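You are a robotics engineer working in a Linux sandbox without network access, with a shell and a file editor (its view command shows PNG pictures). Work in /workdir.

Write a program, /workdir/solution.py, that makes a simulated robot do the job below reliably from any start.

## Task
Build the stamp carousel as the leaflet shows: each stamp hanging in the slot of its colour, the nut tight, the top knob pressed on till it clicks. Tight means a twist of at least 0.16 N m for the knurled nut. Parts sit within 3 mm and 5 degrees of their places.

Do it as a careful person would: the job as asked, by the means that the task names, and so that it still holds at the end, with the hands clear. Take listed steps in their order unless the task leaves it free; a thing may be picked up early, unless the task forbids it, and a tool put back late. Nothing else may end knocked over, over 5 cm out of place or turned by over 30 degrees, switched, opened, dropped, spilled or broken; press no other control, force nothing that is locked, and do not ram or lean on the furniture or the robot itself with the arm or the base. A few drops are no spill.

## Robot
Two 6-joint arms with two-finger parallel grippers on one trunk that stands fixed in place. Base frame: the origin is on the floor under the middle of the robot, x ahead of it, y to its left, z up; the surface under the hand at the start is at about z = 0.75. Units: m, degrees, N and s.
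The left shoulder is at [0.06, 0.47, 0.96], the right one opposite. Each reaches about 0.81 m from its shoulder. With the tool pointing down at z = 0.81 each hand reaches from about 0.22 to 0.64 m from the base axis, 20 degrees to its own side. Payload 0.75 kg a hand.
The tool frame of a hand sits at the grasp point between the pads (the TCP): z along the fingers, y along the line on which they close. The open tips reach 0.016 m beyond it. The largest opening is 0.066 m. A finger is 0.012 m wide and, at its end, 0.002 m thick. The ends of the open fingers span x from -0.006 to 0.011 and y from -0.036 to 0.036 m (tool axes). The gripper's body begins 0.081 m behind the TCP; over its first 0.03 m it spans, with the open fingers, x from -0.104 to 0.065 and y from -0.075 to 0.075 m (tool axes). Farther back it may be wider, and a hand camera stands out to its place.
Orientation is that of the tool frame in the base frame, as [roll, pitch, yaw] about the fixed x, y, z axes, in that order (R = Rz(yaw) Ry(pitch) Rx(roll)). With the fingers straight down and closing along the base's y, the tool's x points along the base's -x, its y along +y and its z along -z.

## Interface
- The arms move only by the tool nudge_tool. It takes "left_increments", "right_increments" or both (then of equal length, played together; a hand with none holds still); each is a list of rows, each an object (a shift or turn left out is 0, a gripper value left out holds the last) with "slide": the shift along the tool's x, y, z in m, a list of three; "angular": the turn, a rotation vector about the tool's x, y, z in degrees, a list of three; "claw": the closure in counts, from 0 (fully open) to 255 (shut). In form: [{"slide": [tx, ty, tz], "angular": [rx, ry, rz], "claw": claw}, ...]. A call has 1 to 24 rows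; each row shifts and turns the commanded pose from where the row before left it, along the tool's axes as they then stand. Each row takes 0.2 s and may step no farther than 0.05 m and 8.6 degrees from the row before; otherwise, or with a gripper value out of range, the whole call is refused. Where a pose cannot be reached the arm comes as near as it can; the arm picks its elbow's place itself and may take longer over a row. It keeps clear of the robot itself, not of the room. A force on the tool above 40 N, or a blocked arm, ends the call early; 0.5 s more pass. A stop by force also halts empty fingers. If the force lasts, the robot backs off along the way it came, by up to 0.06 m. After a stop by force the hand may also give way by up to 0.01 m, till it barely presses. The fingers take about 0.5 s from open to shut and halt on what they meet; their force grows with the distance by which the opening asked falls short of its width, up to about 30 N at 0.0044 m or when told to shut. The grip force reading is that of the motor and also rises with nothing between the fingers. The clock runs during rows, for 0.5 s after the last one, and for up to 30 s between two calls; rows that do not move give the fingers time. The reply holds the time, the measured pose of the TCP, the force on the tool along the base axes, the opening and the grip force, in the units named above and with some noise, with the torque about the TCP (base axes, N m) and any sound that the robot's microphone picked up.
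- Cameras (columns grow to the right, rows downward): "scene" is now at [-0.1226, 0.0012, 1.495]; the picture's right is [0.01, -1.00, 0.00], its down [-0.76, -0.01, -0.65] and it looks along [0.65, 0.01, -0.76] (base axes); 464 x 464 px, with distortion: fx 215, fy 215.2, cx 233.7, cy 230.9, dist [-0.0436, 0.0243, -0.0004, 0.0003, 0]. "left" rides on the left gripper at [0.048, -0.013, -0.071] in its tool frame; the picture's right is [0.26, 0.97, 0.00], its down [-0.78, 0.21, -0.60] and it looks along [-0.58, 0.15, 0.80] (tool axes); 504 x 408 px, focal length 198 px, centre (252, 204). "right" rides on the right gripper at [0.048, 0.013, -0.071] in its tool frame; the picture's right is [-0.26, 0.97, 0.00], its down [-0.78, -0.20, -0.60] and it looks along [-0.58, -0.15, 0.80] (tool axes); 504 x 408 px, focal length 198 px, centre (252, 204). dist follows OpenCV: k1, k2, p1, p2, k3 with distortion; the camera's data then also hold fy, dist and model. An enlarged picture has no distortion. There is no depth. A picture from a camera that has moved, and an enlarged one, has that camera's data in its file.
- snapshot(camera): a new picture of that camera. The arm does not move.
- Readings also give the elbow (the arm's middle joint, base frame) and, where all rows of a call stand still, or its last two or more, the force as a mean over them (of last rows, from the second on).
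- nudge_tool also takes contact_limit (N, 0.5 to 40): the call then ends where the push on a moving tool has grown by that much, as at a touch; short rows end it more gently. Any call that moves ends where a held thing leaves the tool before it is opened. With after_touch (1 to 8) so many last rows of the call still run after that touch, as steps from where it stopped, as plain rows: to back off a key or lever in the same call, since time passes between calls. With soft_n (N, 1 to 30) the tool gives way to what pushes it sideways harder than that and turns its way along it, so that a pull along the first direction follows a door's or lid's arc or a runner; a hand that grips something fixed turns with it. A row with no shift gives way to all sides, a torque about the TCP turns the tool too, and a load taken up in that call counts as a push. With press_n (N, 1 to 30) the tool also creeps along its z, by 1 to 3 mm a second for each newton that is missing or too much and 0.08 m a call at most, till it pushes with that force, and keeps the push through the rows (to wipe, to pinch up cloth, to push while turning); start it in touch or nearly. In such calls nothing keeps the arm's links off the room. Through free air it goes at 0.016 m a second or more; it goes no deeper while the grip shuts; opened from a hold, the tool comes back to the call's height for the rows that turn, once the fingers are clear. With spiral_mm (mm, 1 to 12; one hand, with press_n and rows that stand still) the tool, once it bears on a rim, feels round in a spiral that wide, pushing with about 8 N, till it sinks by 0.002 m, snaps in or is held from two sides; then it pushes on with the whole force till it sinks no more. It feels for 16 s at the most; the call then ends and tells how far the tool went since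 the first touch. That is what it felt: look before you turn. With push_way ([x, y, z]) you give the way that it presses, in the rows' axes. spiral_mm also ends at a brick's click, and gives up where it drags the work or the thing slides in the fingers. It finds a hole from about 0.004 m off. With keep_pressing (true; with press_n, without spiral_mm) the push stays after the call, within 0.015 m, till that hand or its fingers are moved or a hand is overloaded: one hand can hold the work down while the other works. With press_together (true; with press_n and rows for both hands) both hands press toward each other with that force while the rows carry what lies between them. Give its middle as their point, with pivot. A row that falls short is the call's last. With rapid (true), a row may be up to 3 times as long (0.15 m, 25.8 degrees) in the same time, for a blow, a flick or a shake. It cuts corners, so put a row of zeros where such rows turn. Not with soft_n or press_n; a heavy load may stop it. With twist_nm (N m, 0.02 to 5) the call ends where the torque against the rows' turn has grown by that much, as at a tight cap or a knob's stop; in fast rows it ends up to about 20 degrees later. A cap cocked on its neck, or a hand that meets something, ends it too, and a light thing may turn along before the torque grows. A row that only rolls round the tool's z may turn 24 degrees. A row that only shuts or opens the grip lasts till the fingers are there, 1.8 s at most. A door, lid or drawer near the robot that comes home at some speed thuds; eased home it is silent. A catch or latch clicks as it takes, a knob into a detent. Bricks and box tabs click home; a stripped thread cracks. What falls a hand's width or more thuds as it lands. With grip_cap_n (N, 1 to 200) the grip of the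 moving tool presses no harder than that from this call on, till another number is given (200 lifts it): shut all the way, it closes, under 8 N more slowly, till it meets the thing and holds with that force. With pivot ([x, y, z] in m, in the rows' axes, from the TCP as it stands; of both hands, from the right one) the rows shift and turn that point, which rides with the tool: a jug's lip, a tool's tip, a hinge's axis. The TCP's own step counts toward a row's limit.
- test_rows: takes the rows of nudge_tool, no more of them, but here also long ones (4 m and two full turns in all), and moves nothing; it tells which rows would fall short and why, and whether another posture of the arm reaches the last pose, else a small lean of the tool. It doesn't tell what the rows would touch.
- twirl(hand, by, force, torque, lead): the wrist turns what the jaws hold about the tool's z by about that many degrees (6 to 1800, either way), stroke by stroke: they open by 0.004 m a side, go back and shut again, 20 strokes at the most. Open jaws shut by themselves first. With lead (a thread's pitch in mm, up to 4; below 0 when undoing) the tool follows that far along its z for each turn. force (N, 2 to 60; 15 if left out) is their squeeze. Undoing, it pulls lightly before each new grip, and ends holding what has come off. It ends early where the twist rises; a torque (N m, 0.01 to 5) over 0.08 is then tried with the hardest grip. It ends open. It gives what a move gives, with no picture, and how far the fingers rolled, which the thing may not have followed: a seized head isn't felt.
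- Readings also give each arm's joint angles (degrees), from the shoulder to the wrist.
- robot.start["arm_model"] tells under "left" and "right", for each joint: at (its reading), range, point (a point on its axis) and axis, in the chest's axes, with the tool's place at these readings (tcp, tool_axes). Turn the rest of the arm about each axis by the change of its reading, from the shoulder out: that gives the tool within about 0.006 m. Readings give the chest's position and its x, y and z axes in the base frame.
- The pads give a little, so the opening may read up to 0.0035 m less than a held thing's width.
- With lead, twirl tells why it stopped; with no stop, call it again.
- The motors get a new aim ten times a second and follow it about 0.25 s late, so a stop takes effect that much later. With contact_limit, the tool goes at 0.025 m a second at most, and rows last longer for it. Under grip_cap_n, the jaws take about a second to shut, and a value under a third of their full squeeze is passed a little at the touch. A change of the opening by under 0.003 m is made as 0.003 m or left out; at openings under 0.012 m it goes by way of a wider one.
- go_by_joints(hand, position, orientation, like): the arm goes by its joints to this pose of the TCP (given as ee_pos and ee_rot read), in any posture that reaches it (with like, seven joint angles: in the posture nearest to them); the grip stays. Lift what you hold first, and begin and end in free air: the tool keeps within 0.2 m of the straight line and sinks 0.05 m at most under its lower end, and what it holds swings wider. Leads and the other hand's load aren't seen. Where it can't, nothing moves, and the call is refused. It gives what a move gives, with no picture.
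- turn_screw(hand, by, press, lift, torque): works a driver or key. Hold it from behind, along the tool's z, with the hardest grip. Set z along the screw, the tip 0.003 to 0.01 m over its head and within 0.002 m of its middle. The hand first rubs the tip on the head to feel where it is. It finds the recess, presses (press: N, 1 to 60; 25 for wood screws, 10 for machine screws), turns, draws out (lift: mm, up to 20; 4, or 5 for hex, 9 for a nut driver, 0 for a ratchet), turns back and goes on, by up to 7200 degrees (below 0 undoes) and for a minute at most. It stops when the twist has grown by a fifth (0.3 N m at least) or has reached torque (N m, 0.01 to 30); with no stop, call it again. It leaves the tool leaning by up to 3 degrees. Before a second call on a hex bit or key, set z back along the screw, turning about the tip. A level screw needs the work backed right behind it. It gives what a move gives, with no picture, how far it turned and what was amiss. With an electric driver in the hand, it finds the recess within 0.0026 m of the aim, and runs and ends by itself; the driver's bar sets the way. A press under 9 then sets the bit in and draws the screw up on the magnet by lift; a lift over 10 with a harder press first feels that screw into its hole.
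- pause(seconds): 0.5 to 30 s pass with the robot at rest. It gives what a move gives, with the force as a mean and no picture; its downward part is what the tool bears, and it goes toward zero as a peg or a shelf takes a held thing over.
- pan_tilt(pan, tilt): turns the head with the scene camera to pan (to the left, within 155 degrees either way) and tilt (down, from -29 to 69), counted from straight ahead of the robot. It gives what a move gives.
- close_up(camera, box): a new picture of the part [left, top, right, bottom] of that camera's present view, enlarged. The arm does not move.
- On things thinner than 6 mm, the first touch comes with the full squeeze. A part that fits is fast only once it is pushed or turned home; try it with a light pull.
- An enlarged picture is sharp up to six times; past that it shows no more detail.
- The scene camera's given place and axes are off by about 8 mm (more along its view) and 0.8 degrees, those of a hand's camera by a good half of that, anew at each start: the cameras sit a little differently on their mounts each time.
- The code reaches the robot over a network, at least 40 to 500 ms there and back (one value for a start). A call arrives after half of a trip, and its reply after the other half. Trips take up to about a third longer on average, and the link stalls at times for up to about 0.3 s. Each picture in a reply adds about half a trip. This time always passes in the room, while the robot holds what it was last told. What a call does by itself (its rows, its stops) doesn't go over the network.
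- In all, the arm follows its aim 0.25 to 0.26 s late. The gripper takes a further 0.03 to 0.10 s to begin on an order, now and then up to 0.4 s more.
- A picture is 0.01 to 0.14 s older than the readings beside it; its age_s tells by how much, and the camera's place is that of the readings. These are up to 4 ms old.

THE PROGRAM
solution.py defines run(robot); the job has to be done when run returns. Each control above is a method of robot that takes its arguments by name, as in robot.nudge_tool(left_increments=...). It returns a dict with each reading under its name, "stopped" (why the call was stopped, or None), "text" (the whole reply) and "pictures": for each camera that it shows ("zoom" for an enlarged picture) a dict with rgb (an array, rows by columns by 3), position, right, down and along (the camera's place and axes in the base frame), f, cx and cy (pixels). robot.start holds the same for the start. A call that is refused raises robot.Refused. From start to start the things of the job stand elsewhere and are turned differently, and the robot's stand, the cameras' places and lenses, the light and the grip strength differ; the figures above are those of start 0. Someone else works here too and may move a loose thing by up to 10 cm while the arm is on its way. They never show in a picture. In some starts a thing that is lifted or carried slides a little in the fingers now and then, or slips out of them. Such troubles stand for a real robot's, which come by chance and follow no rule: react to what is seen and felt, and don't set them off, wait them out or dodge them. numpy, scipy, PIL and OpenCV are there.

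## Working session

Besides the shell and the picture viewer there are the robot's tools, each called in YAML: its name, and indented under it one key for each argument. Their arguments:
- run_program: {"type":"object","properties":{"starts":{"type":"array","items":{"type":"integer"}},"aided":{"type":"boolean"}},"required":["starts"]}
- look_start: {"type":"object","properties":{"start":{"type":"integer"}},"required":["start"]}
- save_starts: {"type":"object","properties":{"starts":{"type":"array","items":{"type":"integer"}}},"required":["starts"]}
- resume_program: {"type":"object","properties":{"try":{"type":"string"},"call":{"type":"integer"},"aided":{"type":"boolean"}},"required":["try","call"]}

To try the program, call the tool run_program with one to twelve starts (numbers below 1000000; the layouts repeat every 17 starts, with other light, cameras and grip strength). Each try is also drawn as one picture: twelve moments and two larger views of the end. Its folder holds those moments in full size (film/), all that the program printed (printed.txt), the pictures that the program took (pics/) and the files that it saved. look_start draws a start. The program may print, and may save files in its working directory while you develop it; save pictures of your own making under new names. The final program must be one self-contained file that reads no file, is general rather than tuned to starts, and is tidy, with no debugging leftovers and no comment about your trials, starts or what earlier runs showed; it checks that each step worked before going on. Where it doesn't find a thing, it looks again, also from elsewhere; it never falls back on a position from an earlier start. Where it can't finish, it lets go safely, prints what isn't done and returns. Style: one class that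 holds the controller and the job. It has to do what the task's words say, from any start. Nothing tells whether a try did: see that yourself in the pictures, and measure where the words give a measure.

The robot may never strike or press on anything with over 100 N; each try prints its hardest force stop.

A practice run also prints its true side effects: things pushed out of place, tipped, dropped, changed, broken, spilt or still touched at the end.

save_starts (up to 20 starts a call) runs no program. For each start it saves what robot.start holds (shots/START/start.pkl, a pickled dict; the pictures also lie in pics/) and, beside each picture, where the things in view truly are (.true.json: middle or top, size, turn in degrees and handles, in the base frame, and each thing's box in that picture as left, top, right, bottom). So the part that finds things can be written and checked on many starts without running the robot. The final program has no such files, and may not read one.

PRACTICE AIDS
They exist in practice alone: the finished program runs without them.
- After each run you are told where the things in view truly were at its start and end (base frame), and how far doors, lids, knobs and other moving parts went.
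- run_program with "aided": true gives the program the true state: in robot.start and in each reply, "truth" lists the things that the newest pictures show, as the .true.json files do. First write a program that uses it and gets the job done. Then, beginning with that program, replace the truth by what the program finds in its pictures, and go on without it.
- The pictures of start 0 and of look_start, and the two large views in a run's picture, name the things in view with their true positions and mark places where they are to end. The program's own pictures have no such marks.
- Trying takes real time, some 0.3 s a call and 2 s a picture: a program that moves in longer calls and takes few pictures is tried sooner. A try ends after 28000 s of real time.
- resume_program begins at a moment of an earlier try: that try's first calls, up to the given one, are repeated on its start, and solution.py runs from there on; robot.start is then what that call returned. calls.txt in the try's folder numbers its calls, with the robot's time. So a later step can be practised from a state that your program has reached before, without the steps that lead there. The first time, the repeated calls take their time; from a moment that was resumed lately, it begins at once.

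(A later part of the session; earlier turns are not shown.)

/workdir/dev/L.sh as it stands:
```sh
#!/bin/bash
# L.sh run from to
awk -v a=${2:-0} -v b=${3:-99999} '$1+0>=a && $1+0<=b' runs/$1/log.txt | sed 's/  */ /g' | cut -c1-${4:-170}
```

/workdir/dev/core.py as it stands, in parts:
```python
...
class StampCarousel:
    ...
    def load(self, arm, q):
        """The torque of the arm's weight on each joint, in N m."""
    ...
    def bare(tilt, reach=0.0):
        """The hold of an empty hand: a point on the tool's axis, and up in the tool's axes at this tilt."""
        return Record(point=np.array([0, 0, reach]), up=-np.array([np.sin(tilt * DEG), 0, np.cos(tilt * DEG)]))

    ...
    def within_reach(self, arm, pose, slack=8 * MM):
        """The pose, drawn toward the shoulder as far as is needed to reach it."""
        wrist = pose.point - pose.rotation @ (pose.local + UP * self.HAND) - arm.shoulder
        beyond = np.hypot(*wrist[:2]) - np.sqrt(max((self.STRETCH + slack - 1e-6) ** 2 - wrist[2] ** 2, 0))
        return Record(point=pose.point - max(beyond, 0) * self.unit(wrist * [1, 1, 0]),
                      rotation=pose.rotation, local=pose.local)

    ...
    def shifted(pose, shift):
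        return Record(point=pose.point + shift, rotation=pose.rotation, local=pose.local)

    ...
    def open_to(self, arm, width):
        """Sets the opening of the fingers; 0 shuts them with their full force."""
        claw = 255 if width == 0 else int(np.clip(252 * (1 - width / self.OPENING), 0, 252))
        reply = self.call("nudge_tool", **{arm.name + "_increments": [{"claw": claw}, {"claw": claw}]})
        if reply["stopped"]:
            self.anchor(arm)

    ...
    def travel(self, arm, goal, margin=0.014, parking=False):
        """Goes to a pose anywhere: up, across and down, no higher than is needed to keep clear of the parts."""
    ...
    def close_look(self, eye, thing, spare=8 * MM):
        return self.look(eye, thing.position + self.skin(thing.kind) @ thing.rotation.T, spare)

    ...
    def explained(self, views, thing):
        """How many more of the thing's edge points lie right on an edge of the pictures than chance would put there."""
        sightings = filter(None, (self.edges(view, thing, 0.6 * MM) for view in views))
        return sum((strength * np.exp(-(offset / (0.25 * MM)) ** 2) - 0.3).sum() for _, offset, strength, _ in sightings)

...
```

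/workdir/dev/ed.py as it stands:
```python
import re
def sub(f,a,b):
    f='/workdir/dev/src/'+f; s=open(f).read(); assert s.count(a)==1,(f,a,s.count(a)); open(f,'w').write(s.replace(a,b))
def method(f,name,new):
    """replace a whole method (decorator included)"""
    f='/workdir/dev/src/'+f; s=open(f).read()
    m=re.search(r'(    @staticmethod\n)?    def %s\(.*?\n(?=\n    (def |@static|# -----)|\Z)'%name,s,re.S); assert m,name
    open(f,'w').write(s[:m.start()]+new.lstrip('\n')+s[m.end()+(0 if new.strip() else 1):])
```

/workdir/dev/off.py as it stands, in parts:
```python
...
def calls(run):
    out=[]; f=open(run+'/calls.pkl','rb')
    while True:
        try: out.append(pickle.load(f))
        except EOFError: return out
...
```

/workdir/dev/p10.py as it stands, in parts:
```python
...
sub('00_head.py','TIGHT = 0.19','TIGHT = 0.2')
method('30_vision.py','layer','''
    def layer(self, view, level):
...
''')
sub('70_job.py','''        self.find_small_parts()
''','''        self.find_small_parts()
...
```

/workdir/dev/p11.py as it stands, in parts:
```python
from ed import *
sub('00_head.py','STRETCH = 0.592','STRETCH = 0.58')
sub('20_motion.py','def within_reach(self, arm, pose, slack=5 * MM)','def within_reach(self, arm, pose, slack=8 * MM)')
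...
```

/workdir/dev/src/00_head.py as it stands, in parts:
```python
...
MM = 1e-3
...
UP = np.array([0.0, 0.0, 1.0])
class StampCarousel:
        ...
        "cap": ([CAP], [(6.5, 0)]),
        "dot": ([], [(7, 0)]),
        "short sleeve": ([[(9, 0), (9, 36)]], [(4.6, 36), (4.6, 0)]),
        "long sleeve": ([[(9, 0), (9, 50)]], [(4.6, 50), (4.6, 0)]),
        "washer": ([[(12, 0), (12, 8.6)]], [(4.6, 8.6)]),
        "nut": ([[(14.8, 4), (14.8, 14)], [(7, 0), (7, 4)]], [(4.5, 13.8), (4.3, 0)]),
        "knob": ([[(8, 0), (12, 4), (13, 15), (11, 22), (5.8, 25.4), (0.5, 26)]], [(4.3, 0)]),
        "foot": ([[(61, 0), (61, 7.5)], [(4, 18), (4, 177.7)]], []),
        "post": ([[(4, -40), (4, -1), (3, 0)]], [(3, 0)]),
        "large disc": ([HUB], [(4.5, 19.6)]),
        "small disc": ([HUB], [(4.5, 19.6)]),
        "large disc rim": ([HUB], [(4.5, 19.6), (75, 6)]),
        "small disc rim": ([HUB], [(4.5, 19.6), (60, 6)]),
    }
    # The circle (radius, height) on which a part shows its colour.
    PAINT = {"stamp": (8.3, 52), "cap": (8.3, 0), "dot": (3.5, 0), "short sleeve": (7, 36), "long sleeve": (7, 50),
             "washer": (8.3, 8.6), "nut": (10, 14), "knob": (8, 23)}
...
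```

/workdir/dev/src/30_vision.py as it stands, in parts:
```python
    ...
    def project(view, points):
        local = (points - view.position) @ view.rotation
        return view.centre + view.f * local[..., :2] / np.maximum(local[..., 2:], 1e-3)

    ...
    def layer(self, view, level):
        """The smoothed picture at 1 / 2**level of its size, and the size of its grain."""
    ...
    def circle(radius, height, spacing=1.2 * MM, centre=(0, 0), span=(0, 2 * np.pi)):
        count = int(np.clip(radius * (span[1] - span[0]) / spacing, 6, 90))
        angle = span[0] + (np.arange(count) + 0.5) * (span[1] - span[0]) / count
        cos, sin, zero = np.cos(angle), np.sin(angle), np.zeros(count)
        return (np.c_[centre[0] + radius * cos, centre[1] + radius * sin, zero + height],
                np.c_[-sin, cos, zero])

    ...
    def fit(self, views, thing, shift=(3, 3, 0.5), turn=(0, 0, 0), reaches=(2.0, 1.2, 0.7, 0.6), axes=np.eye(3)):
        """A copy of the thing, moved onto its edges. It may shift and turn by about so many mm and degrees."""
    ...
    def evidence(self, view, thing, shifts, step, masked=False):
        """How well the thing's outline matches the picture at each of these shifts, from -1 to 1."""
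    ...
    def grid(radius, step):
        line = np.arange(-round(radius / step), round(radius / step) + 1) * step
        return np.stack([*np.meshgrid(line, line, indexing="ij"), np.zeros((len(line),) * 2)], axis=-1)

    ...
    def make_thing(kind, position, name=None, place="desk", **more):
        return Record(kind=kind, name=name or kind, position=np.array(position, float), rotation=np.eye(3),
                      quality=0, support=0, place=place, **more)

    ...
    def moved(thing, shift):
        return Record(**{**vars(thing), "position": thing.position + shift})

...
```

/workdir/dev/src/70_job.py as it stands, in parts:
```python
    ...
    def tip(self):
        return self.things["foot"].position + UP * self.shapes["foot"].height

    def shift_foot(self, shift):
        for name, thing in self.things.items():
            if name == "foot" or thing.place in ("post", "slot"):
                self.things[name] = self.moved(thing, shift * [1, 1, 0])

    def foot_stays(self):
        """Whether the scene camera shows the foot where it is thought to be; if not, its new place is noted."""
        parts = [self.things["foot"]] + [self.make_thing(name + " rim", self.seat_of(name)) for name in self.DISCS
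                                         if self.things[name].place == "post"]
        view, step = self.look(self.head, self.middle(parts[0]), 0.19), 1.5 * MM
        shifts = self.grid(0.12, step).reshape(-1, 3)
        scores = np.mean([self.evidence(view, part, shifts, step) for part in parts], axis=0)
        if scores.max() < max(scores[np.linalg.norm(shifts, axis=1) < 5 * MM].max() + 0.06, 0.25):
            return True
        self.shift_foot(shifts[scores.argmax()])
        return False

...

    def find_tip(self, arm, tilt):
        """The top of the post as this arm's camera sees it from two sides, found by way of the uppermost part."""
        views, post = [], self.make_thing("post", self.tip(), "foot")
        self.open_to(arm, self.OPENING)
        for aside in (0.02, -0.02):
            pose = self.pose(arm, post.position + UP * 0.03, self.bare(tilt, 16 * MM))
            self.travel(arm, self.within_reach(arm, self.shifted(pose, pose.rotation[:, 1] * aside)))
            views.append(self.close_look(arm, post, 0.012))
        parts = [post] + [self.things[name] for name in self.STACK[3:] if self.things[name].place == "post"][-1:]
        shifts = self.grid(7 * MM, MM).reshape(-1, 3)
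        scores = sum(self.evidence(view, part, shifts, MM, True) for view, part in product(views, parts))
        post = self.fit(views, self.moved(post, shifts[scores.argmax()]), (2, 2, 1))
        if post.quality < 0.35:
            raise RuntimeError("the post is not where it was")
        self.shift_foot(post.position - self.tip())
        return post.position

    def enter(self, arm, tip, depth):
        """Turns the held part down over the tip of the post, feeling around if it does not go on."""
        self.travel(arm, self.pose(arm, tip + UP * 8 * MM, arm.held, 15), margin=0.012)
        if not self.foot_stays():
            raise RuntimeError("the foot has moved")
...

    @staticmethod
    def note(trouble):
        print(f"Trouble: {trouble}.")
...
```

View /workdir/pics/a.png

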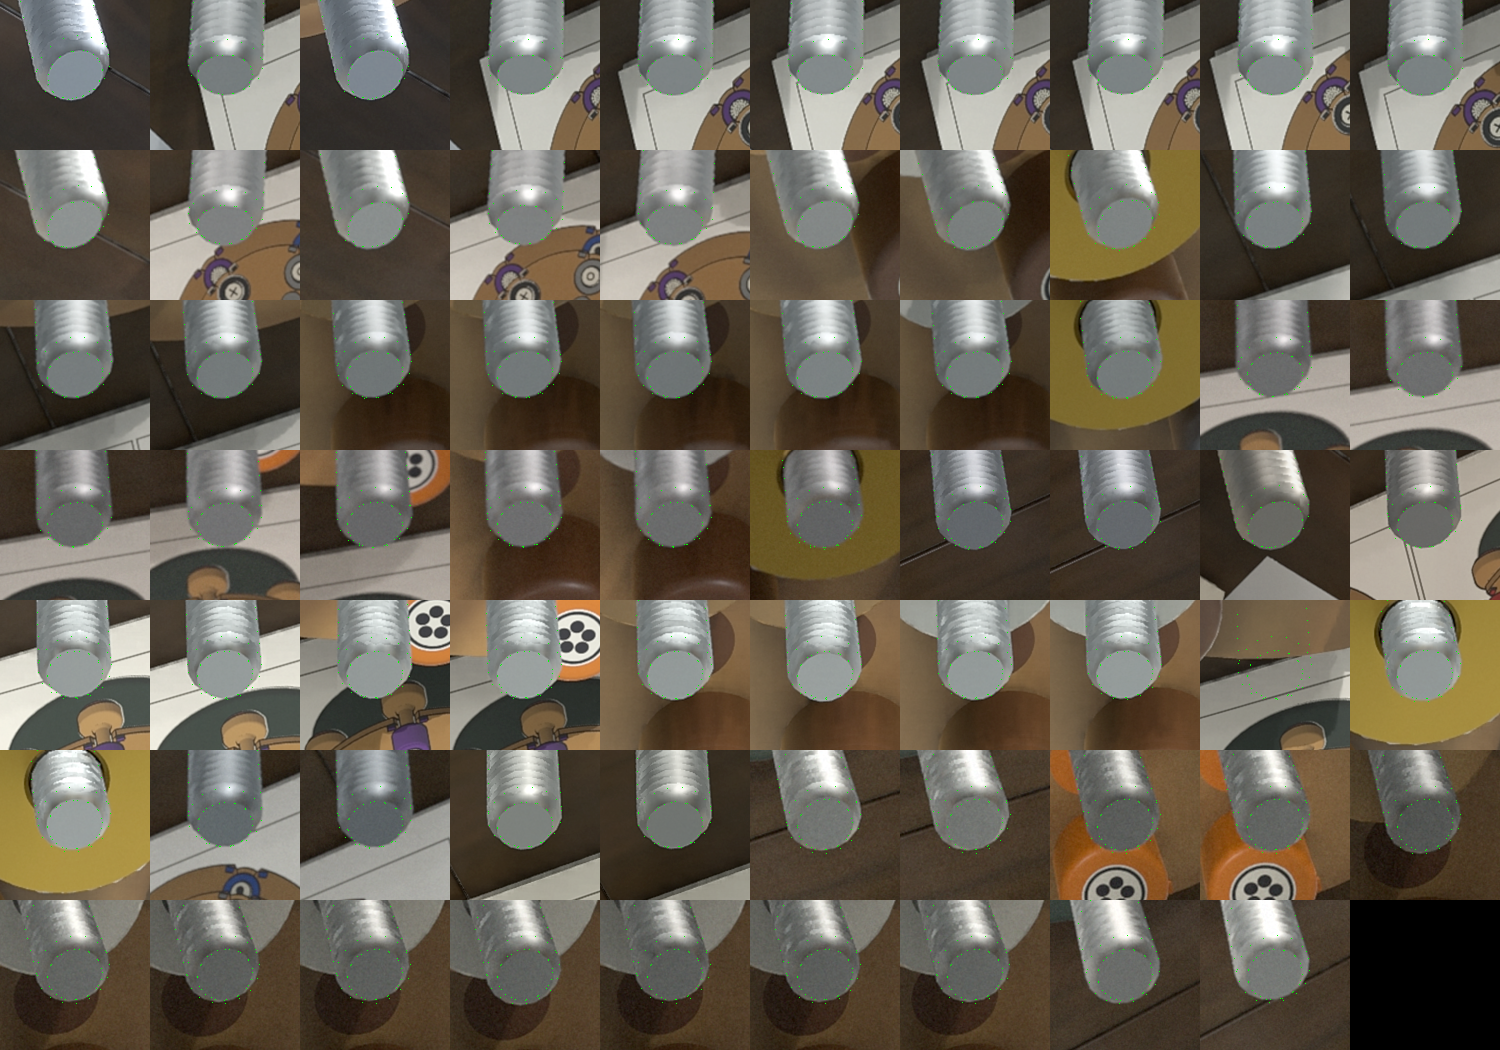

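```bash
cd /workdir/dev; cat > p12.py <<'E'
from ed import *
sub('00_head.py','"post": ([[(4, -40), (4, -1), (3, 0)]], [(3, 0)]),','"post": ([[(3.9, -14), (3.9, -1.2), (2.9, 0)]], [(2.9, 0)]),')
method('70_job.py','find_tip','''
    def find_tip(self, arm, tilt):
        """The post's flat top as this arm's camera sees it from two sides, found along with the uppermost part."""
        views, post = [], self.make_thing("post", self.tip(), "foot")
        self.open_to(arm, self.OPENING)
        for aside in (0.02, -0.02):
            pose = self.pose(arm, post.position + UP * 0.03, self.bare(tilt, 16 * MM))
            self.travel(arm, self.within_reach(arm, self.shifted(pose, pose.rotation[:, 1] * aside)))
            views.append(self.close_look(arm, post, 0.014))
        parts = [post] + [self.things[name] for name in self.STACK[3:] if self.things[name].place == "post"][-1:]
        shifts = np.vstack([self.grid(10 * MM, MM / 2).reshape(-1, 3) + UP * rise * MM for rise in (-3, -1.5, 0, 1.5, 3)])
        top = post.position + np.vstack([self.circle(radius * MM, 0)[0] for radius in (1, 2.2)])
        scores = sum(self.evidence(view, part, shifts, MM / 2, True) for view, part in product(views, parts))
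        scores -= 0.3 * sum(self.mottle(view, top + shifts[:, None]) for view in views)
        fits = [self.fit(views, self.moved(post, shifts[k]), (2, 2, 1), reaches=(0.7, 0.5, 0.5)) for k in np.argsort(-scores)[:4]]
        post = max(fits, key=lambda fit: self.explained(views, fit))
        if post.quality < 0.22:
            raise RuntimeError("the post is not where it was")
        self.shift_foot(post.position - self.tip())
        return post.position
''')
sub('30_vision.py','''    @staticmethod
    def tint(''','''    def mottle(self, view, patches):
        """How much the colour varies within each patch of points, from 0 to 1."""
        pixels = self.project(view, patches).astype(np.float32) / 2 - 0.5
        colours = cv2.remap(self.layer(view, 1)[0], pixels, None, cv2.INTER_LINEAR, borderMode=cv2.BORDER_REPLICATE)
        spread = np.linalg.norm(colours.std(axis=1), axis=1)
        return spread / (spread + 10)

    @staticmethod
    def tint(''')
sub('70_job.py','np.linalg.norm(shifts, axis=1) < 5 * MM','np.linalg.norm(shifts, axis=1) < 8 * MM')
E
python3 p12.py; cd ..; dev/L.sh 034_start112 100 2000 190 | grep -v -E " move | settle |colour|SAVE|foot_stays|>recover|>empty|>free_spot" | head -230
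```

```text
100 inspect nut [337. -33. 757.] q0.92 m0.81 [340.7 -33.6 758.8] 752.2 axis [-36.2 0.9 93.2]
105 inspect knob [ 381.8 -252.4 767.9] q0.86 m0.84 [ 381.7 -252.5 767.5] 754.5 axis [ 0. -0. 100.]
105 cwd /workdir/runs/034_start112 0.5092364062136984
107 <free_spot [ 333.2 -317.9 752. ]
107 PICK right red 0 [ 454.1 -156.1 754.9]
111 confirm red q0.95 [-0. 0.2 -0.3] [ 0. -0.] yaw 0.0
116 hold right red q0.88 w20.5 [ 1.9 0.2 56.7] d [-0.1 0.2 0.7] [-0.5 0.1 -0. ]
117 DROP red [ 333.2 -317.9 752. ]
118 TEXT nudge_tool ['heard: thud, thud']
124 >find red
129 inspect red [ 318. -326.4 800.7] NONE
129 >scan [ 193.2 -468.6] [ 481.9 -168.6]
147 inspect red [ 425.4 -218.5 780.9] NONE
147 >scan [ 193.2 -700. ] [693.2 81.4]
189 inspect red [ 425.1 -218.6 781. ] NONE
194 inspect red [ 503.9 -253.1 765.2] NONE
194 TROUBLE the red is nowhere to be seen | stand:2047 ready:1476 find:1213
198 >find red
203 inspect red [ 318. -326.4 800.7] NONE
203 >scan [ 193.2 -468.6] [ 481.9 -168.6]
221 inspect red [ 425. -218.1 781.1] NONE
221 >scan [ 193.2 -700. ] [693.2 81.4]
263 inspect red [ 425.7 -218.6 780.8] NONE
268 inspect red [ 501.9 -251. 765.6] NONE
268 TROUBLE the red is nowhere to be seen | stand:2047 ready:1476 find:1213
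272 >find red
277 inspect red [ 318. -326.4 800.7] NONE
277 >scan [ 193.2 -468.6] [ 481.9 -168.6]
295 inspect red [ 425.3 -218.2 780.9] NONE
295 >scan [ 193.2 -700. ] [693.2 81.4]
337 inspect red [ 425.6 -218.5 780.9] NONE
337 TROUBLE the red is nowhere to be seen | stand:2047 ready:1476 find:1213
341 >find red
346 inspect red [ 318. -326.4 800.7] NONE
346 >scan [ 193.2 -468.6] [ 481.9 -168.6]
364 inspect red [ 425.5 -218.4 781. ] NONE
364 >scan [ 193.2 -700. ] [693.2 81.4]
406 inspect red [ 425.3 -218.5 780.9] NONE
411 inspect red [ 501.6 -252.5 766.4] NONE
411 TROUBLE the red is nowhere to be seen | stand:2047 ready:1476 find:1213
411 FAILED red
413 <free_spot [333.2 70.7 752. ]
413 PICK right long sleeve 0 [ 488.3 -241.5 753.7]
416 confirm long sleeve q0.83 [-0.3 -0.1 0.2] [ 0. -0.] yaw 0.0
421 hold right long sleeve q0.70 w16.8 [ 1.6 -0.4 50.3] d [-0.5 -0.4 0.1] [ 0.2 0.2 -0. ]
422 DROP long sleeve [333.2 70.7 752. ]
430 >find long sleeve
436 inspect long sleeve [327.8 56. 801.8] NONE
436 >scan [193.2 -80.4] [484.8 219.6]
457 inspect long sleeve [510.1 30.8 775. ] NONE
462 inspect long sleeve [310. 42.5 761.8] q0.80 m0.70 [311.7 43.9 757.9] 757.3 axis [63.7 77.1 2.2]
462 >stand_up long sleeve
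465 <free_spot [501.2 416.1 752. ]
469 confirm long sleeve q0.83 [-0.5 0.1 -0.4] [36.7 44. ] yaw -0.2
478 hold left long sleeve q0.79 w15.9 [32.6 -0.7 37.8] d [ 0.6 -0.7 -0.2] [-0. -0.1 0.1]
478 >put_down left [501.2 416.1] 53.71909499174282
482 hold left long sleeve q0.81 w15.9 [32.6 -0.6 38.2] d [-0.1 0.1 0.4] [-0.2 0.3 0.3]
486 >find long sleeve
491 inspect long sleeve [505.6 417.4 781.9] q0.85 m0.84 [504.5 417.3 781.1] 756.0 axis [ -0. 0. 100.]
496 inspect long sleeve [504.5 417.3 781.1] q0.86 m0.85 [504.6 417.2 780.9] 755.8 axis [ -0. 0. 100.]
496 STANDS long sleeve True
498 <free_spot [ 453.2 -159.9 752. ]
498 PICK right black 0 [397.5 -43.4 755.1]
502 confirm black q0.95 [-0.1 0.1 -0.3] [0. 0.] yaw 0.0
507 hold right black q0.86 w20.5 [ 1.9 -0. 56.9] d [-0.3 -0. 0.5] [-0.2 0.4 0. ]
509 DROP black [ 453.2 -159.9 752. ]
517 >find black
523 inspect black [ 452.7 -174.1 803.9] NONE
523 >scan [ 304. -308.4] [604. -8.4]
541 inspect black [ 423.7 -219.1 780.9] q0.85 m0.59 [ 423.7 -219.2 780.8] 754.8 axis [ -0. 0. 100.]
546 inspect black [ 423.7 -219.2 780.8] q0.85 m0.57 [ 423.7 -219.1 780.5] 754.5 axis [ 0. -0. 100.]
546 STANDS black True
548 <free_spot [397.7 -15.2 752. ]
548 PICK right short sleeve 0 [ 541.3 -234. 753.8]
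552 confirm short sleeve q0.89 [-0.2 -0. 0.1] [0. 0.] yaw 0.0
557 hold right short sleeve q0.73 w17.0 [ 2.2 -0.5 38.6] d [-0.4 -0.5 0.1] [ 0.5 0.3 -0. ]
558 DROP short sleeve [397.7 -15.2 752. ]
566 >find short sleeve
572 inspect short sleeve [389.4 -24.4 795.8] q0.83 m0.80 [378.4 -32.8 761.2] 759.8 axis [63. 77.3 8. ]
572 >stand_up short sleeve
575 <free_spot [ 325.7 -303.9 752. ]
579 confirm short sleeve q0.60 [-0.2 0.6 -0.2] [36.7 43.8] yaw -0.8
590 hold right short sleeve q0.42 w16.1 [33. 0.1 13.5] d [ 0.8 0.1 -2. ] [-0. 1.1 -0.2]
590 >put_down right [ 325.7 -303.9] -4.562126038572515
592 hold right short sleeve q0.68 w16.1 [33.2 0.2 12.7] d [ 0.2 0.2 -0.7] [-0. 0.4 0. ]
596 >find short sleeve
601 inspect short sleeve [ 341.9 -297.1 764.7] q0.69 m0.66 [ 342.2 -297.6 758.2] 758.0 axis [-87.5 -48.4 0.8]
601 >stand_up short sleeve
603 <free_spot [ 457.7 -423.9 752. ]
606 confirm short sleeve q0.75 [-0.6 0.2 0.2] [-50.2 -27.7] yaw -0.0
612 hold right short sleeve q0.72 w16.1 [-25.2 -0.4 11.9] d [ 0.1 -0.4 0.5] [-0. 0.6 0.1]
612 >put_down right [ 457.7 -423.9] 0.445815704181058
614 hold right short sleeve q0.77 w16.1 [-25.3 -0.4 12. ] d [-0.2 0. 0.1] [ 0. -0.3 -0.1]
618 >find short sleeve
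623 inspect short sleeve [ 439.2 -425.6 757.6] q0.74 m0.72 [ 439.5 -425.6 758.2] 758.1 axis [99.4 10.9 0.2]
623 >stand_up short sleeve
625 <free_spot [ 325.7 -303.9 752. ]
628 confirm short sleeve q0.80 [0.3 0.1 0.1] [56.9 6.2] yaw -0.0
636 hold right short sleeve q0.75 w15.9 [29.1 -0.3 17.9] d [-0.2 -0.3 -0.1] [ 0. 0.2 -0. ]
636 >put_down right [ 325.7 -303.9] -10.10114725100199
638 hold right short sleeve q0.75 w15.9 [29.3 -0.2 17.7] d [ 0.1 0.1 -0.2] [-0. 0.5 0.1]
642 >find short sleeve
647 inspect short sleeve [ 340. -297.6 759.2] q0.75 m0.73 [ 340.3 -297.8 758.3] 758.1 axis [-84.7 -53.1 0.7]
647 >stand_up short sleeve
649 <free_spot [ 505.7 -387.9 752. ]
652 confirm short sleeve q0.76 [-0.2 0.1 0.3] [-48.6 -30.4] yaw -0.0
660 hold right short sleeve q0.81 w16.1 [-26. -0.2 11.8] d [ 0.1 -0.2 0.3] [0. 1.2 0. ]
660 >put_down right [ 505.7 -387.9] 0.408611278702665
662 hold right short sleeve q0.78 w16.1 [-26.2 -0.2 11.9] d [-0.2 0. 0.1] [-0. -0.2 -0.1]
666 >find short sleeve
671 inspect short sleeve [ 489.1 -390.2 757.5] q0.70 m0.69 [ 489.5 -390.6 757.2] 757.1 axis [-98.3 -18.3 0.1]
671 >stand_up short sleeve
673 <free_spot [ 457.7 -423.9 752. ]
676 confirm short sleeve q0.70 [-0.3 0. 0.1] [-56.3 -10.4] yaw -0.0
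681 hold right short sleeve q0.85 w15.9 [-25.2 -0.2 18.6] d [ 0.4 -0.2 0.5] [-0. -0.1 -0.1]
681 >put_down right [ 457.7 -423.9] 10.04571603207566
683 hold right short sleeve q0.82 w15.9 [-25.3 -0.3 18.7] d [-0.1 -0.1 0.1] [ 0. -0.1 0. ]
687 TROUBLE the short sleeve does not stay upright | stand:2047 ready:1480
691 >find short sleeve
696 inspect short sleeve [ 438.9 -426.4 758. ] q0.72 m0.71 [ 439.3 -426.5 757.8] 757.6 axis [-99.3 -12.2 0.6]
696 >stand_up short sleeve
698 <free_spot [ 505.7 -387.9 752. ]
701 confirm short sleeve q0.70 [-0.3 0.2 0.1] [-56.9 -7. ] yaw 0.1
708 hold right short sleeve q0.79 w15.9 [-25.4 -0.1 15.6] d [-0.1 -0.1 0.4] [-0. 0.8 -0.2]
708 >put_down right [ 505.7 -387.9] 5.331980667252424
710 hold right short sleeve q0.85 w15.9 [-25.4 -0.1 15.6] d [0. 0. 0.] [0. 0. 0.]
714 >find short sleeve
719 inspect short sleeve [ 487.9 -392.1 758. ] q0.73 m0.72 [ 488. -392.4 757.6] 757.5 axis [-98.3 -18.4 0.3]
719 >stand_up short sleeve
721 <free_spot [ 457.7 -423.9 752. ]
724 confirm short sleeve q0.68 [-0.3 0.1 0. ] [-56.3 -10.6] yaw 0.1
729 hold right short sleeve q0.83 w15.9 [-24. -0.3 19.7] d [-0. -0.3 1. ] [0. 1.4 0.1]
729 >put_down right [ 457.7 -423.9] 10.19366190881749
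731 hold right short sleeve q0.76 w15.9 [-24.1 -0.3 19.8] d [-0. -0. 0.1] [0. 0. 0.]
735 >find short sleeve
740 inspect short sleeve [ 439.5 -425.7 757.5] q0.70 m0.69 [ 439.7 -425.9 757.9] 757.9 axis [-99.3 -11.9 0.1]
740 >stand_up short sleeve
742 <free_spot [ 505.7 -387.9 752. ]
745 confirm short sleeve q0.69 [-0.5 0.1 -0.1] [-56.9 -6.8] yaw 0.0
752 hold right short sleeve q0.88 w15.9 [-25.8 -0.4 15.7] d [ 0.1 -0.4 0.9] [0. 1.4 0.2]
752 >put_down right [ 505.7 -387.9] 5.0496484670866835
754 hold right short sleeve q0.84 w15.9 [-25.9 -0.4 15.7] d [-0.1 -0. 0.1] [ 0. -0. 0.]
758 >find short sleeve
763 inspect short sleeve [ 488.9 -390.3 758.4] q0.71 m0.69 [ 489.6 -390.5 757.1] 757.0 axis [-98.5 -17.5 0.3]
763 >stand_up short sleeve
765 <free_spot [ 457.7 -423.9 752. ]
768 confirm short sleeve q0.69 [-0.1 0. 0.2] [-56.4 -10. ] yaw 0.0
773 hold right short sleeve q0.88 w15.9 [-24.6 -0.3 20. ] d [ 0.1 -0.3 0.5] [0. 0.5 0.1]
773 >put_down right [ 457.7 -423.9] 10.160135617350306
775 hold right short sleeve q0.74 w15.9 [-24.7 -0.4 20.1] d [-0. -0. 0.1] [ 0. -0. 0.]
779 >find short sleeve
784 inspect short sleeve [ 438.5 -426.2 757.3] q0.71 m0.70 [ 438.7 -426.3 757.8] 757.6 axis [-99.3 -11.5 0.5]
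784 >stand_up short sleeve
786 <free_spot [ 505.7 -387.9 752. ]
789 confirm short sleeve q0.68 [-0.1 0. 0.1] [-56.9 -6.6] yaw -0.0
795 hold right short sleeve q0.89 w15.9 [-26.5 -0.3 15. ] d [-0. -0.3 0.7] [0. 0.6 0.2]
795 >put_down right [ 505.7 -387.9] 5.301852557762857
797 hold right short sleeve q0.87 w16.1 [-26.6 -0.3 15.1] d [-0.1 -0. 0.1] [ 0. -0.1 0.1]
801 TROUBLE the short sleeve does not stay upright | stand:2047 ready:1480
805 >find short sleeve
810 inspect short sleeve [ 487.4 -391.3 757. ] q0.71 m0.70 [ 487.5 -391.6 757.9] 757.8 axis [98.4 17.6 0.5]
810 >stand_up short sleeve
812 <free_spot [ 325.7 -303.9 752. ]
815 confirm short sleeve q0.82 [0.4 0.2 0.2] [56.4 10. ] yaw -0.1
820 hold right short sleeve q0.77 w15.9 [30.7 -0.1 18.9] d [ 0.5 -0.1 0.2] [ 0. -0.9 -0. ]
820 >put_down right [ 325.7 -303.9] -10.289280695903685
822 hold right short sleeve q0.74 w15.9 [30.4 -0.1 18.8] d [-0.3 0. -0.1] [-0. 1.4 0.2]
826 >find short sleeve
831 inspect short sleeve [ 340.2 -295.7 758.9] q0.74 m0.71 [ 340.1 -296.1 758.5] 758.3 axis [-84.6 -53.3 1. ]
831 >stand_up short sleeve
833 <free_spot [ 517.7 -243.9 752. ]
836 confirm short sleeve q0.73 [-0. -0.1 0. ] [-48.5 -30.5] yaw -0.0
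842 hold right short sleeve q0.64 w16.1 [-25.3 -0.3 11.1] d [-0.9 -0.3 -0.3] [-0. -1.6 -0.3]
842 >put_down right [ 517.7 -243.9] 0.5919290699419406
844 hold right short sleeve q0.88 w16.1 [-25.4 -0.3 11.4] d [-0.1 0. 0.3] [0. 1.5 0.6]
848 >find short sleeve
853 inspect short sleeve [ 500.5 -252.6 762.1] q0.64 m0.62 [ 500.3 -255.7 762.5] 762.3 axis [-89.7 -44.1 0.4]
853 >stand_up short sleeve
855 <free_spot [ 505.7 -387.9 752. ]
859 confirm short sleeve q0.72 [-0.1 0.2 -0.1] [-51.4 -25.3] yaw -0.0
866 hold right short sleeve q0.86 w15.9 [-24.7 -0.2 21.6] d [-0.1 -0.2 0.3] [-0. -0.3 -0. ]
866 >put_down right [ 505.7 -387.9] 15.24060575343428
868 hold right short sleeve q0.80 w15.9 [-24.8 -0.2 21.7] d [-0.1 -0. 0.1] [ 0. -0.1 0. ]
872 >find short sleeve
877 inspect short sleeve [ 487.4 -390.4 757.3] q0.72 m0.70 [ 487.5 -390.7 757.7] 757.6 axis [-98.3 -18.3 0.3]
877 >stand_up short sleeve
879 <free_spot [ 457.7 -423.9 752. ]
882 confirm short sleeve q0.68 [-0.2 0.3 0.1] [-56.3 -10.5] yaw 0.1
887 hold right short sleeve q0.81 w15.9 [-24. -0.2 19.5] d [-0.3 -0.2 1. ] [0. 1.2 0.1]
887 >put_down right [ 457.7 -423.9] 10.178013454331065
889 hold right short sleeve q0.80 w15.9 [-23.9 -0.5 19.5] d [ 0. -0.3 0. ] [0.1 0.1 0.5]
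893 >find short sleeve
898 inspect short sleeve [ 438.4 -425. 757.2] q0.72 m0.71 [ 438.7 -425.2 757.8] 757.7 axis [-99.4 -10.8 0.3]
898 >stand_up short sleeve
900 <free_spot [ 517.7 -339.9 752. ]
903 confirm short sleeve q0.69 [-0.1 0.1 0.2] [-57. -6.2] yaw -0.0
909 hold right short sleeve q0.81 w15.9 [-24.5 -0.4 15.8] d [-0.7 -0.4 0.3] [0. 0.6 0.1]
909 >put_down right [ 517.7 -339.9] 5.170526105809586
911 hold right short sleeve q0.83 w15.9 [-24.5 -0.5 15.8] d [-0. -0.1 0. ] [ 0. -0. 0.1]
915 TROUBLE the short sleeve does not stay upright | stand:2047 ready:1480
919 >find short sleeve
924 inspect short sleeve [ 502.3 -344.4 759.9] q0.70 m0.69 [ 502.2 -344.8 758.2] 758.1 axis [96.4 26.7 0.2]
924 >stand_up short sleeve
926 <free_spot [ 337.7 -303.9 752. ]
929 confirm short sleeve q0.79 [0.3 0.1 0.2] [55.2 15.3] yaw -0.0
935 hold right short sleeve q0.82 w15.9 [30.7 -0.1 18.6] d [ 0.5 -0.1 0.4] [-0. -0.2 0.1]
935 >put_down right [ 337.7 -303.9] -10.115521845716358
937 hold right short sleeve q0.76 w15.9 [30.5 -0.1 18.6] d [-0.2 0. -0.1] [-0. 1.6 0.1]
941 >find short sleeve
946 inspect short sleeve [ 351.6 -295.8 757.9] q0.71 m0.70 [ 352. -296.3 758. ] 757.8 axis [86.1 50.8 0.9]
946 >stand_up short sleeve
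948 <free_spot [ 325.7 -339.9 752. ]
951 confirm short sleeve q0.85 [-0.8 -0.2 0.1] [49.2 29.2] yaw 0.1
956 hold right short sleeve q0.83 w15.9 [29.2 -0.1 17.6] d [-0.7 -0.1 -0.2] [ 0. -1.6 -0. ]
956 >put_down right [ 325.7 -339.9] -10.518577471275421
958 hold right short sleeve q0.81 w15.9 [29.2 -0. 17.5] d [ 0. 0. -0.1] [-0. -0.1 0. ]
962 >find short sleeve
967 inspect short sleeve [ 342.6 -331.8 759.5] q0.74 m0.72 [ 343.6 -332.2 758.4] 758.2 axis [-89.9 -43.7 0.5]
967 >stand_up short sleeve
969 <free_spot [ 517.7 -243.9 752. ]
972 confirm short sleeve q0.79 [-0.4 0.3 0.2] [-51.5 -25. ] yaw -0.0
977 hold right short sleeve q0.68 w15.9 [-25.9 -0.2 12.5] d [-0. -0.2 0.5] [-0. -1.4 0.2]
977 >put_down right [ 517.7 -243.9] 0.28837237784421177
979 hold right short sleeve q0.83 w15.9 [-26. -0.3 12.9] d [-0.1 -0.1 0.4] [-0. 1.8 -0.1]
983 >find short sleeve
988 inspect short sleeve [ 501.4 -251.6 762.3] q0.64 m0.62 [ 501. -252.1 762.4] 762.1 axis [-89.8 -44. 1.1]
988 >stand_up short sleeve
990 <free_spot [ 457.7 -423.9 752. ]
994 confirm short sleeve q0.77 [-0.1 0.1 0. ] [-51.4 -25.2] yaw 0.0
1003 hold right short sleeve q0.85 w15.9 [-23.8 -0.2 21.4] d [-0.1 -0.2 0.6] [0. 0. 0.1]
```

```bash
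cd /workdir; grep -H -E "held thing left|thud|not in the hand|does not sit right" runs/0{2,3}*/log.txt | grep -E "TEXT|TROUBLE" | sed 's/runs\///; s/log.txt//' | cut -c1-170 | head -60; python3 - <<'E'
import pickle
st=pickle.load(open('/workdir/runs/034_start112/calls.pkl','rb'))[2]
print(st['arm_model']['left']['range'],st['arm_model']['right']['range'])
E
```

```text
034_start102/:422 TEXT nudge_tool ['stopped in row 5 (left hand): the held thing left the tool; the commanded pose is now the measured one']
034_start102/:423 TROUBLE the left arm stopped: stopped in row 5 (left hand): the held thing left the tool; the commanded pose is now the measured one | thread:1615 bring
034_start110/:340 TROUBLE the black does not sit right in the hand | stand:2047 ready:1479 stand_up:1470 put_down:1395 measure_hold:1976 measure_hold:1372
034_start110/:863 TROUBLE the short sleeve does not sit right in the hand | stand:2047 ready:1479 stand_up:1468 grasp:1350 measure_hold:1976 measure_hold:1372
034_start110/:869 TROUBLE the short sleeve does not sit right in the hand | recover:1846 empty:1872 put_down:1395 measure_hold:1976 measure_hold:1372
034_start110/:874 TROUBLE the short sleeve does not sit right in the hand | recover:1846 empty:1872 put_down:1395 measure_hold:1976 measure_hold:1372
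034_start110/:901 TEXT nudge_tool ['heard: thud']
034_start112/:118 TEXT nudge_tool ['heard: thud, thud']
034_start115/:411 TEXT nudge_tool ['heard: thud', 'stopped in row 13 (left hand): the held thing left the tool; the commanded pose is now the measured one']
034_start115/:412 TROUBLE the left arm stopped: stopped in row 13 (left hand): the held thing left the tool; the commanded pose is now the measured one | thread:1615 brin
[[-175.0, 175.0], [-104.0, 70.0], [0.0, 0.0], [2.0, 178.0], [-175.0, 175.0], [-105.0, 126.0], [-175.0, 175.0]] [[-175.0, 175.0], [-104.0, 70.0], [0.0, 0.0], [2.0, 178.0], [-175.0, 175.0], [-105.0, 126.0], [-175.0, 175.0]]
```

```bash
cd /workdir; dev/L.sh 034_start112 1003 3000 190 | grep -E "DROP|STANDS|FAILED|TROUBLE|inspect|put_down|TEXT" | grep -v "short sleeve" | tail -32; echo; dev/L.sh 034_start110 100 3000 190 | grep -E "DROP|STANDS|FAILED|TROUBLE|inspect|put_down|TEXT" | awk '{k=$2 $3 $4; c[k]++; if (c[k]<9) print}' | head -110
```

```text
1003 >put_down right [ 457.7 -423.9] 15.654170219610805
1024 >put_down right [ 337.7 -303.9] -10.316771739196895
1042 DROP white [397.7 -23.4 752. ]
1056 inspect white [380.2 -23.8 799.4] NONE
1078 inspect white [372.9 -16.9 776. ] NONE
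1086 inspect white [317.1 24.9 776. ] NONE
1094 inspect white [316.6 -31.1 776. ] NONE
1099 inspect white [485.2 -43.3 765.2] NONE
1107 inspect white [313.2 26.6 778.6] NONE
1115 inspect white [538.5 -23. 765.7] NONE
1159 inspect white [727.2 240.3 776. ] NONE
1167 inspect white [316.1 -31.3 776. ] NONE
1172 inspect white [ 723.2 -221.3 781. ] NONE
1180 inspect white [724.4 24.9 765.7] NONE
1185 inspect white [532.6 16.6 765.8] q0.75 m0.49 [518.2 16.6 780.3] 754.3 axis [ -0. 0. 100.]
1190 inspect white [518.2 16.6 780.3] q0.80 m0.54 [518.3 16.5 780. ] 754.0 axis [ -0. 0. 100.]
1190 STANDS white True
1205 DROP knob [ 517.7 -324.1 752. ]
1218 inspect knob [ 513.2 -322.1 793.4] q0.83 m0.82 [ 510.9 -321.7 764.2] 754.0 axis [-58. 24.2 77.7]
1232 >put_down right [ 373.7 -339.9] 8.971900888212645
1244 inspect knob [ 372.2 -340. 763.1] q0.74 m0.68 [ 373.2 -339.9 762.8] 749.7 axis [ 0. -0. 100.]
1249 inspect knob [ 373.2 -339.9 762.8] q0.72 m0.67 [ 373.6 -339.8 762.3] 749.3 axis [ 0. 0. 100.]
1249 STANDS knob True

104 inspect knob [ 424.8 -279. 768. ] q0.84 m0.77 [ 425.2 -278.7 767.5] 754.5 axis [ 0. 0. 100.]
119 DROP red [321.6 88.7 752. ]
133 inspect red [304. 89.2 800.6] NONE
153 inspect red [259.9 85.4 763.3] q0.82 m0.48 [260.4 85.7 762.9] 765.5 axis [-99.4 -4.5 -9.9]
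159 TEXT nudge_tool ["left hand out of reach, approached as far as the arm can: row 17 (row 17: the arm would meet the robot's body; short by 0.003 m and 0.0 degrees)"]
160 TROUBLE the left arm stopped: out of reach | stand:2047 ready:1479 stand_up:1464 travel:473 follow:348 send:331
169 TEXT nudge_tool ["left hand out of reach, approached as far as the arm can: row 17 (row 17: the arm would meet the robot's body; short by 0.005 m and 0.0 degrees)"]
170 TROUBLE the left arm stopped: out of reach | stand:2047 ready:1479 stand_up:1464 travel:473 follow:348 send:331
181 TEXT nudge_tool ["left hand out of reach, approached as far as the arm can: row 3 (row 3: the arm would meet the robot's body; short by 0.011 m and 1.0 degrees)"]
182 TROUBLE the left arm stopped: out of reach | stand:2047 ready:1479 stand_up:1468 grasp:1338 move:1981 move:367 follow:348 send:331
193 TEXT nudge_tool ["left hand out of reach, approached as far as the arm can: row 3 (row 3: the arm would meet the robot's body; short by 0.007 m and 1.0 degrees)"]
194 TROUBLE the left arm stopped: out of reach | stand:2047 ready:1479 stand_up:1468 grasp:1338 move:1981 move:367 follow:348 send:331
194 FAILED red
211 DROP long sleeve [345.6 -46.3 752. ]
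225 inspect long sleeve [334.5 -59.8 798.3] q0.82 m0.69 [331.5 -75.2 760.2] 759.3 axis [-44.5 -89.5 3.6]
236 TROUBLE the fingers do not get hold of the long sleeve | stand:2047 ready:1479 stand_up:1468 grasp:1347
250 TROUBLE the fingers do not get hold of the long sleeve | stand:2047 ready:1479 stand_up:1468 grasp:1347
264 TROUBLE the fingers do not get hold of the long sleeve | stand:2047 ready:1479 stand_up:1468 grasp:1347
279 TROUBLE the fingers do not get hold of the long sleeve | stand:2047 ready:1479 stand_up:1468 grasp:1347
279 FAILED long sleeve
293 DROP black [ 357.6 -225.4 752. ]
307 inspect black [ 358.4 -240. 799.3] NONE
325 inspect black [ 362.2 -253.1 766.8] q0.76 m0.46 [ 362.3 -252.7 767.1] 768.6 axis [ 7.3 -99.6 -5.8]
337 >put_down right [ 441.6 -388. ] 60.0
340 TROUBLE the black does not sit right in the hand | stand:2047 ready:1479 stand_up:1470 put_down:1395 measure_hold:1976 measure_hold:1372
343 >put_down right [ 357.6 -231. ] 0
358 inspect black [ 378.5 -219. 769.9] NONE
376 inspect black [322.6 -93.3 777.9] NONE
381 inspect black [ 381.8 -209.7 766.2] NONE
424 inspect black [434.6 2.4 779.1] NONE
432 inspect black [321. -91.2 778.4] NONE
439 inspect black [642.4 20.9 765.3] NONE
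439 TROUBLE the black is nowhere to be seen | stand:2047 ready:1476 find:1213
449 inspect black [ 378.5 -219. 769.9] NONE
467 inspect black [324.2 -93.2 778.5] NONE
472 inspect black [ 381.8 -209.7 766.2] NONE
517 inspect black [ 382.8 -210.2 764.8] NONE
524 inspect black [434.5 2.4 779.2] NONE
532 inspect black [320.9 -91.2 778.5] NONE
532 TROUBLE the black is nowhere to be seen | stand:2047 ready:1476 find:1213
543 inspect black [ 378.5 -219. 769.9] q0.82 m0.45 [ 381.2 -208.6 766.7] 768.3 axis [78.4 61.7 -6.7]
555 >put_down right [ 309.6 -340. ] 8.840105141882063
626 inspect black [323. -93.1 777.9] NONE
638 inspect black [434.6 2.5 779.2] NONE
638 TROUBLE the black is nowhere to be seen | stand:2047 ready:1476 find:1213
638 FAILED black
652 DROP short sleeve [477.6 -88.4 752. ]
666 inspect short sleeve [467.7 -95. 795.4] NONE
685 inspect short sleeve [333.8 -92.9 768.1] NONE
690 inspect short sleeve [ 386.9 -212.8 768. ] NONE
695 inspect short sleeve [ 435.5 -211. 773. ] NONE
700 inspect short sleeve [ 672.9 -232.9 761.1] NONE
705 inspect short sleeve [571.4 -26.3 759.5] NONE
710 inspect short sleeve [666. -21.9 761.6] NONE
757 inspect short sleeve [432.7 -93. 773. ] NONE
793 TROUBLE the short sleeve is nowhere to be seen | stand:2047 ready:1476 find:1213
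820 >put_down right [ 321.6 -388. ] -6.091787972703898
841 >put_down right [ 357.6 -232. ] 0.10947777996005925
863 TROUBLE the short sleeve does not sit right in the hand | stand:2047 ready:1479 stand_up:1468 grasp:1350 measure_hold:1976 measure_hold:1372
866 >put_down right [ 381.6 -255. ] 0
869 TROUBLE the short sleeve does not sit right in the hand | recover:1846 empty:1872 put_down:1395 measure_hold:1976 measure_hold:1372
871 >put_down right [ 369.6 -243. ] 0
874 TROUBLE the short sleeve does not sit right in the hand | recover:1846 empty:1872 put_down:1395 measure_hold:1976 measure_hold:1372
874 FAILED short sleeve
887 DROP white [477.6 -50.2 752. ]
895 >put_down right [ 369.6 -243. ] 0
898 FAILED white
901 TEXT nudge_tool ['heard: thud']
912 DROP knob [ 357.6 -234.7 752. ]
926 inspect knob [ 357.7 -242.8 791.7] q0.75 m0.73 [ 355.7 -256.6 768.7] 768.6 axis [-28. -96. 0.4]
949 inspect knob [ 321.1 -384.8 762.9] q0.58 m0.53 [ 320.4 -384.5 762.4] 762.4 axis [95.4 30. -0.2]
972 inspect knob [ 374.5 -217.2 770. ] q0.83 m0.77 [ 372.9 -219.8 767.3] 754.2 axis [ 0. 0. 100.]
977 inspect knob [ 372.9 -219.8 767.3] q0.85 m0.81 [ 372.7 -219.8 768.1] 755.0 axis [ 0. 0. 100.]
977 STANDS knob True
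```

```bash
cd /workdir; for s in 102 111 114; do echo == $s; grep -E "TROUBLE" runs/034_start$s/log.txt | cut -c1-150; done; dev/L.sh 034_start102 412 426 200; dev/L.sh 034_start111 829 1230 120 | grep -E "confirm nut|twist|on_post" | awk '/twist/{printf " %s",$3; next} {printf "\n%s",$0}' | cut -c1-200
```

```text
== 102
274 TROUBLE the blue is not where it was | hang:1824 slide_in:1788 fetch:1503 pick:1984 pick:1299 lose:1287
423 TROUBLE the left arm stopped: stopped in row 5 (left hand): the held thing left the tool; the commanded pose is now the measured one | thread:1615
== 111
717 TROUBLE the fingers do not get hold of the washer | thread:1615 bring:1598 fetch:1502 shift_aside:1495 pick:1984 pick:1311 grasp:1347
741 TROUBLE the fingers do not get hold of the washer | thread:1615 bring:1598 fetch:1502 shift_aside:1495 pick:1984 pick:1311 grasp:1347
765 TROUBLE the fingers do not get hold of the washer | thread:1615 bring:1598 fetch:1502 shift_aside:1495 pick:1984 pick:1311 grasp:1347
== 114
162 TROUBLE the large disc is not where it was | thread:1615 bring:1598 fetch:1503 pick:1984 pick:1299 lose:1287
412 tip left 29 [493.3 -10.8 928.8] [-0.8 1.7 0.8]
412 PICK left small disc 29 [455.6 238.7 754.8]
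415 confirm small disc q0.83 [-0.4 -0.1 -0.4] [-0. -0.] yaw -0.0
416 settle [-0.3 0. -0.1] -> [-0.3 0. -0.1] 0
417 move [455.2 238.6 754.5] [ 0.3 0.9 -0.9] F [-0.5 -1. 5. ]
418 settle [ 0.3 0.9 -0.9] -> [ 0.5 -0. 1.4] 1
420 move [455.3 238.9 774.5] [-0.2 0.4 -0. ] F [ -2.9 1.9 -10. ]
421 hold left small disc q0.74 w29.0 [ 8.3 -0.3 25.8] d [-1.7 -0.3 -0.1] [-0.1 -0.5 0.1]
421 >enter left [493.3 -10.8 928.8] 0.007
422 TEXT nudge_tool ['stopped in row 5 (left hand): the held thing left the tool; the commanded pose is now the measured one']
423 TROUBLE the left arm stopped: stopped in row 5 (left hand): the held thing left the tool; the commanded pose is now the measured one | thread:1615 bring:1599 enter:1559 travel:473 follow:348 send:
423 >recover
423 >empty left
426 move [456.4 238.5 879.9] [ 0. -0.8 0.6] F [-1.7 0.8 -7.3]

834 confirm nut q0.81 [ 3.4 0.5 -0.5] [0. 0.] yaw 0.0
852 confirm nut q0.89 [ 0.4 -1.3 -0.9] [-0. -0.] yaw 0.0
877 on_post nut 6.9 q0.81 [-0.2 0.2]
880 confirm nut q0.86 [-0.1 1.8 0.9] [-0.2 0.2] yaw 0.0 -0.07 0.03 0.12 0.09
892 confirm nut q0.70 [-3. 0. 0.6] [-0.2 0.2] yaw 0.0 0.06 0.08 0.05 0.05
902 confirm nut q0.70 [-1.9 -0.3 0. ] [-0.2 0.2] yaw 0.0 -0.02 0.01 0.08 0.05
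913 confirm nut q0.69 [-0.8 0.1 0.1] [-0.2 0.2] yaw 0.0 0.04 0.06 0.06 0.04
923 confirm nut q0.70 [-0.6 1. 0. ] [-0.2 0.2] yaw 0.0 0.02 0.09 0.09 0.06
933 confirm nut q0.72 [-1.9 0.8 0. ] [-0.2 0.2] yaw 0.0 0.00 0.11 0.08 0.11
944 confirm nut q0.71 [-0. 0.1 0.1] [-0.2 0.2] yaw 0.0 0.02 0.03 0.12 0.08
954 confirm nut q0.71 [-0.1 -0. -0.1] [-0.2 0.2] yaw 0.0 0.10 0.10 0.10 0.02
965 confirm nut q0.74 [1.5 0.4 0. ] [-0.2 0.2] yaw 0.0 0.01 0.06 0.11 0.05
976 confirm nut q0.70 [-0.6 0.8 -0. ] [-0.2 0.2] yaw 0.0 0.04 0.04 0.02 0.05
986 confirm nut q0.69 [0.4 0. 0. ] [-0.2 0.2] yaw 0.0 0.02 0.03 0.05 0.05
996 confirm nut q0.70 [ 0.6 0. -0.1] [-0.2 0.2] yaw 0.0 -0.02 0.03 0.09 0.06
1006 confirm nut q0.68 [ 0.9 0.8 -0. ] [-0.2 0.2] yaw 0.0 0.01 0.11 0.06 0.08
1016 confirm nut q0.66 [-0.2 1.8 -0. ] [-0.2 0.2] yaw 0.0 0.00 0.03 0.06 0.06
1026 confirm nut q0.67 [1.2 0.4 0.2] [-0.2 0.2] yaw 0.0 0.03 0.03 0.09 0.03
1036 confirm nut q0.66 [-0. 0.2 0. ] [-0.2 0.2] yaw 0.0 -0.03 -0.00 0.11 0.04
1046 confirm nut q0.68 [-0.3 -0.1 -0.1] [-0.2 0.2] yaw 0.0 0.06 0.04 0.10 0.10
1056 confirm nut q0.66 [0.2 0.6 0.1] [-0.2 0.2] yaw 0.0 0.04 0.09 0.10 0.06
1066 confirm nut q0.65 [ 0.2 -0.1 0. ] [-0.2 0.2] yaw 0.0 0.02 0.05 0.09 0.07
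1076 confirm nut q0.64 [ 0.2 -0.1 0.1] [-0.2 0.2] yaw 0.0 0.02 0.02 0.09 0.06
1086 confirm nut q0.70 [ 0.7 0.1 -0.1] [-0.2 0.2] yaw 0.0 0.02 0.05 0.08 0.08
1096 confirm nut q0.69 [-0.5 -0.2 0. ] [-0.2 0.2] yaw 0.0 -0.03 0.05 0.07 0.05
1106 confirm nut q0.68 [-0.6 -0.3 -0.1] [-0.2 0.2] yaw 0.0 0.01 0.06 0.11 0.06
1116 confirm nut q0.68 [ 0.6 0.5 -0.1] [-0.2 0.2] yaw 0.0 0.09 0.16 0.06 0.12 0.03
1132 confirm nut q0.65 [-1.9 1.9 -0. ] [-0.2 0.2] yaw 0.0 0.05 0.25 0.42 0.46
```

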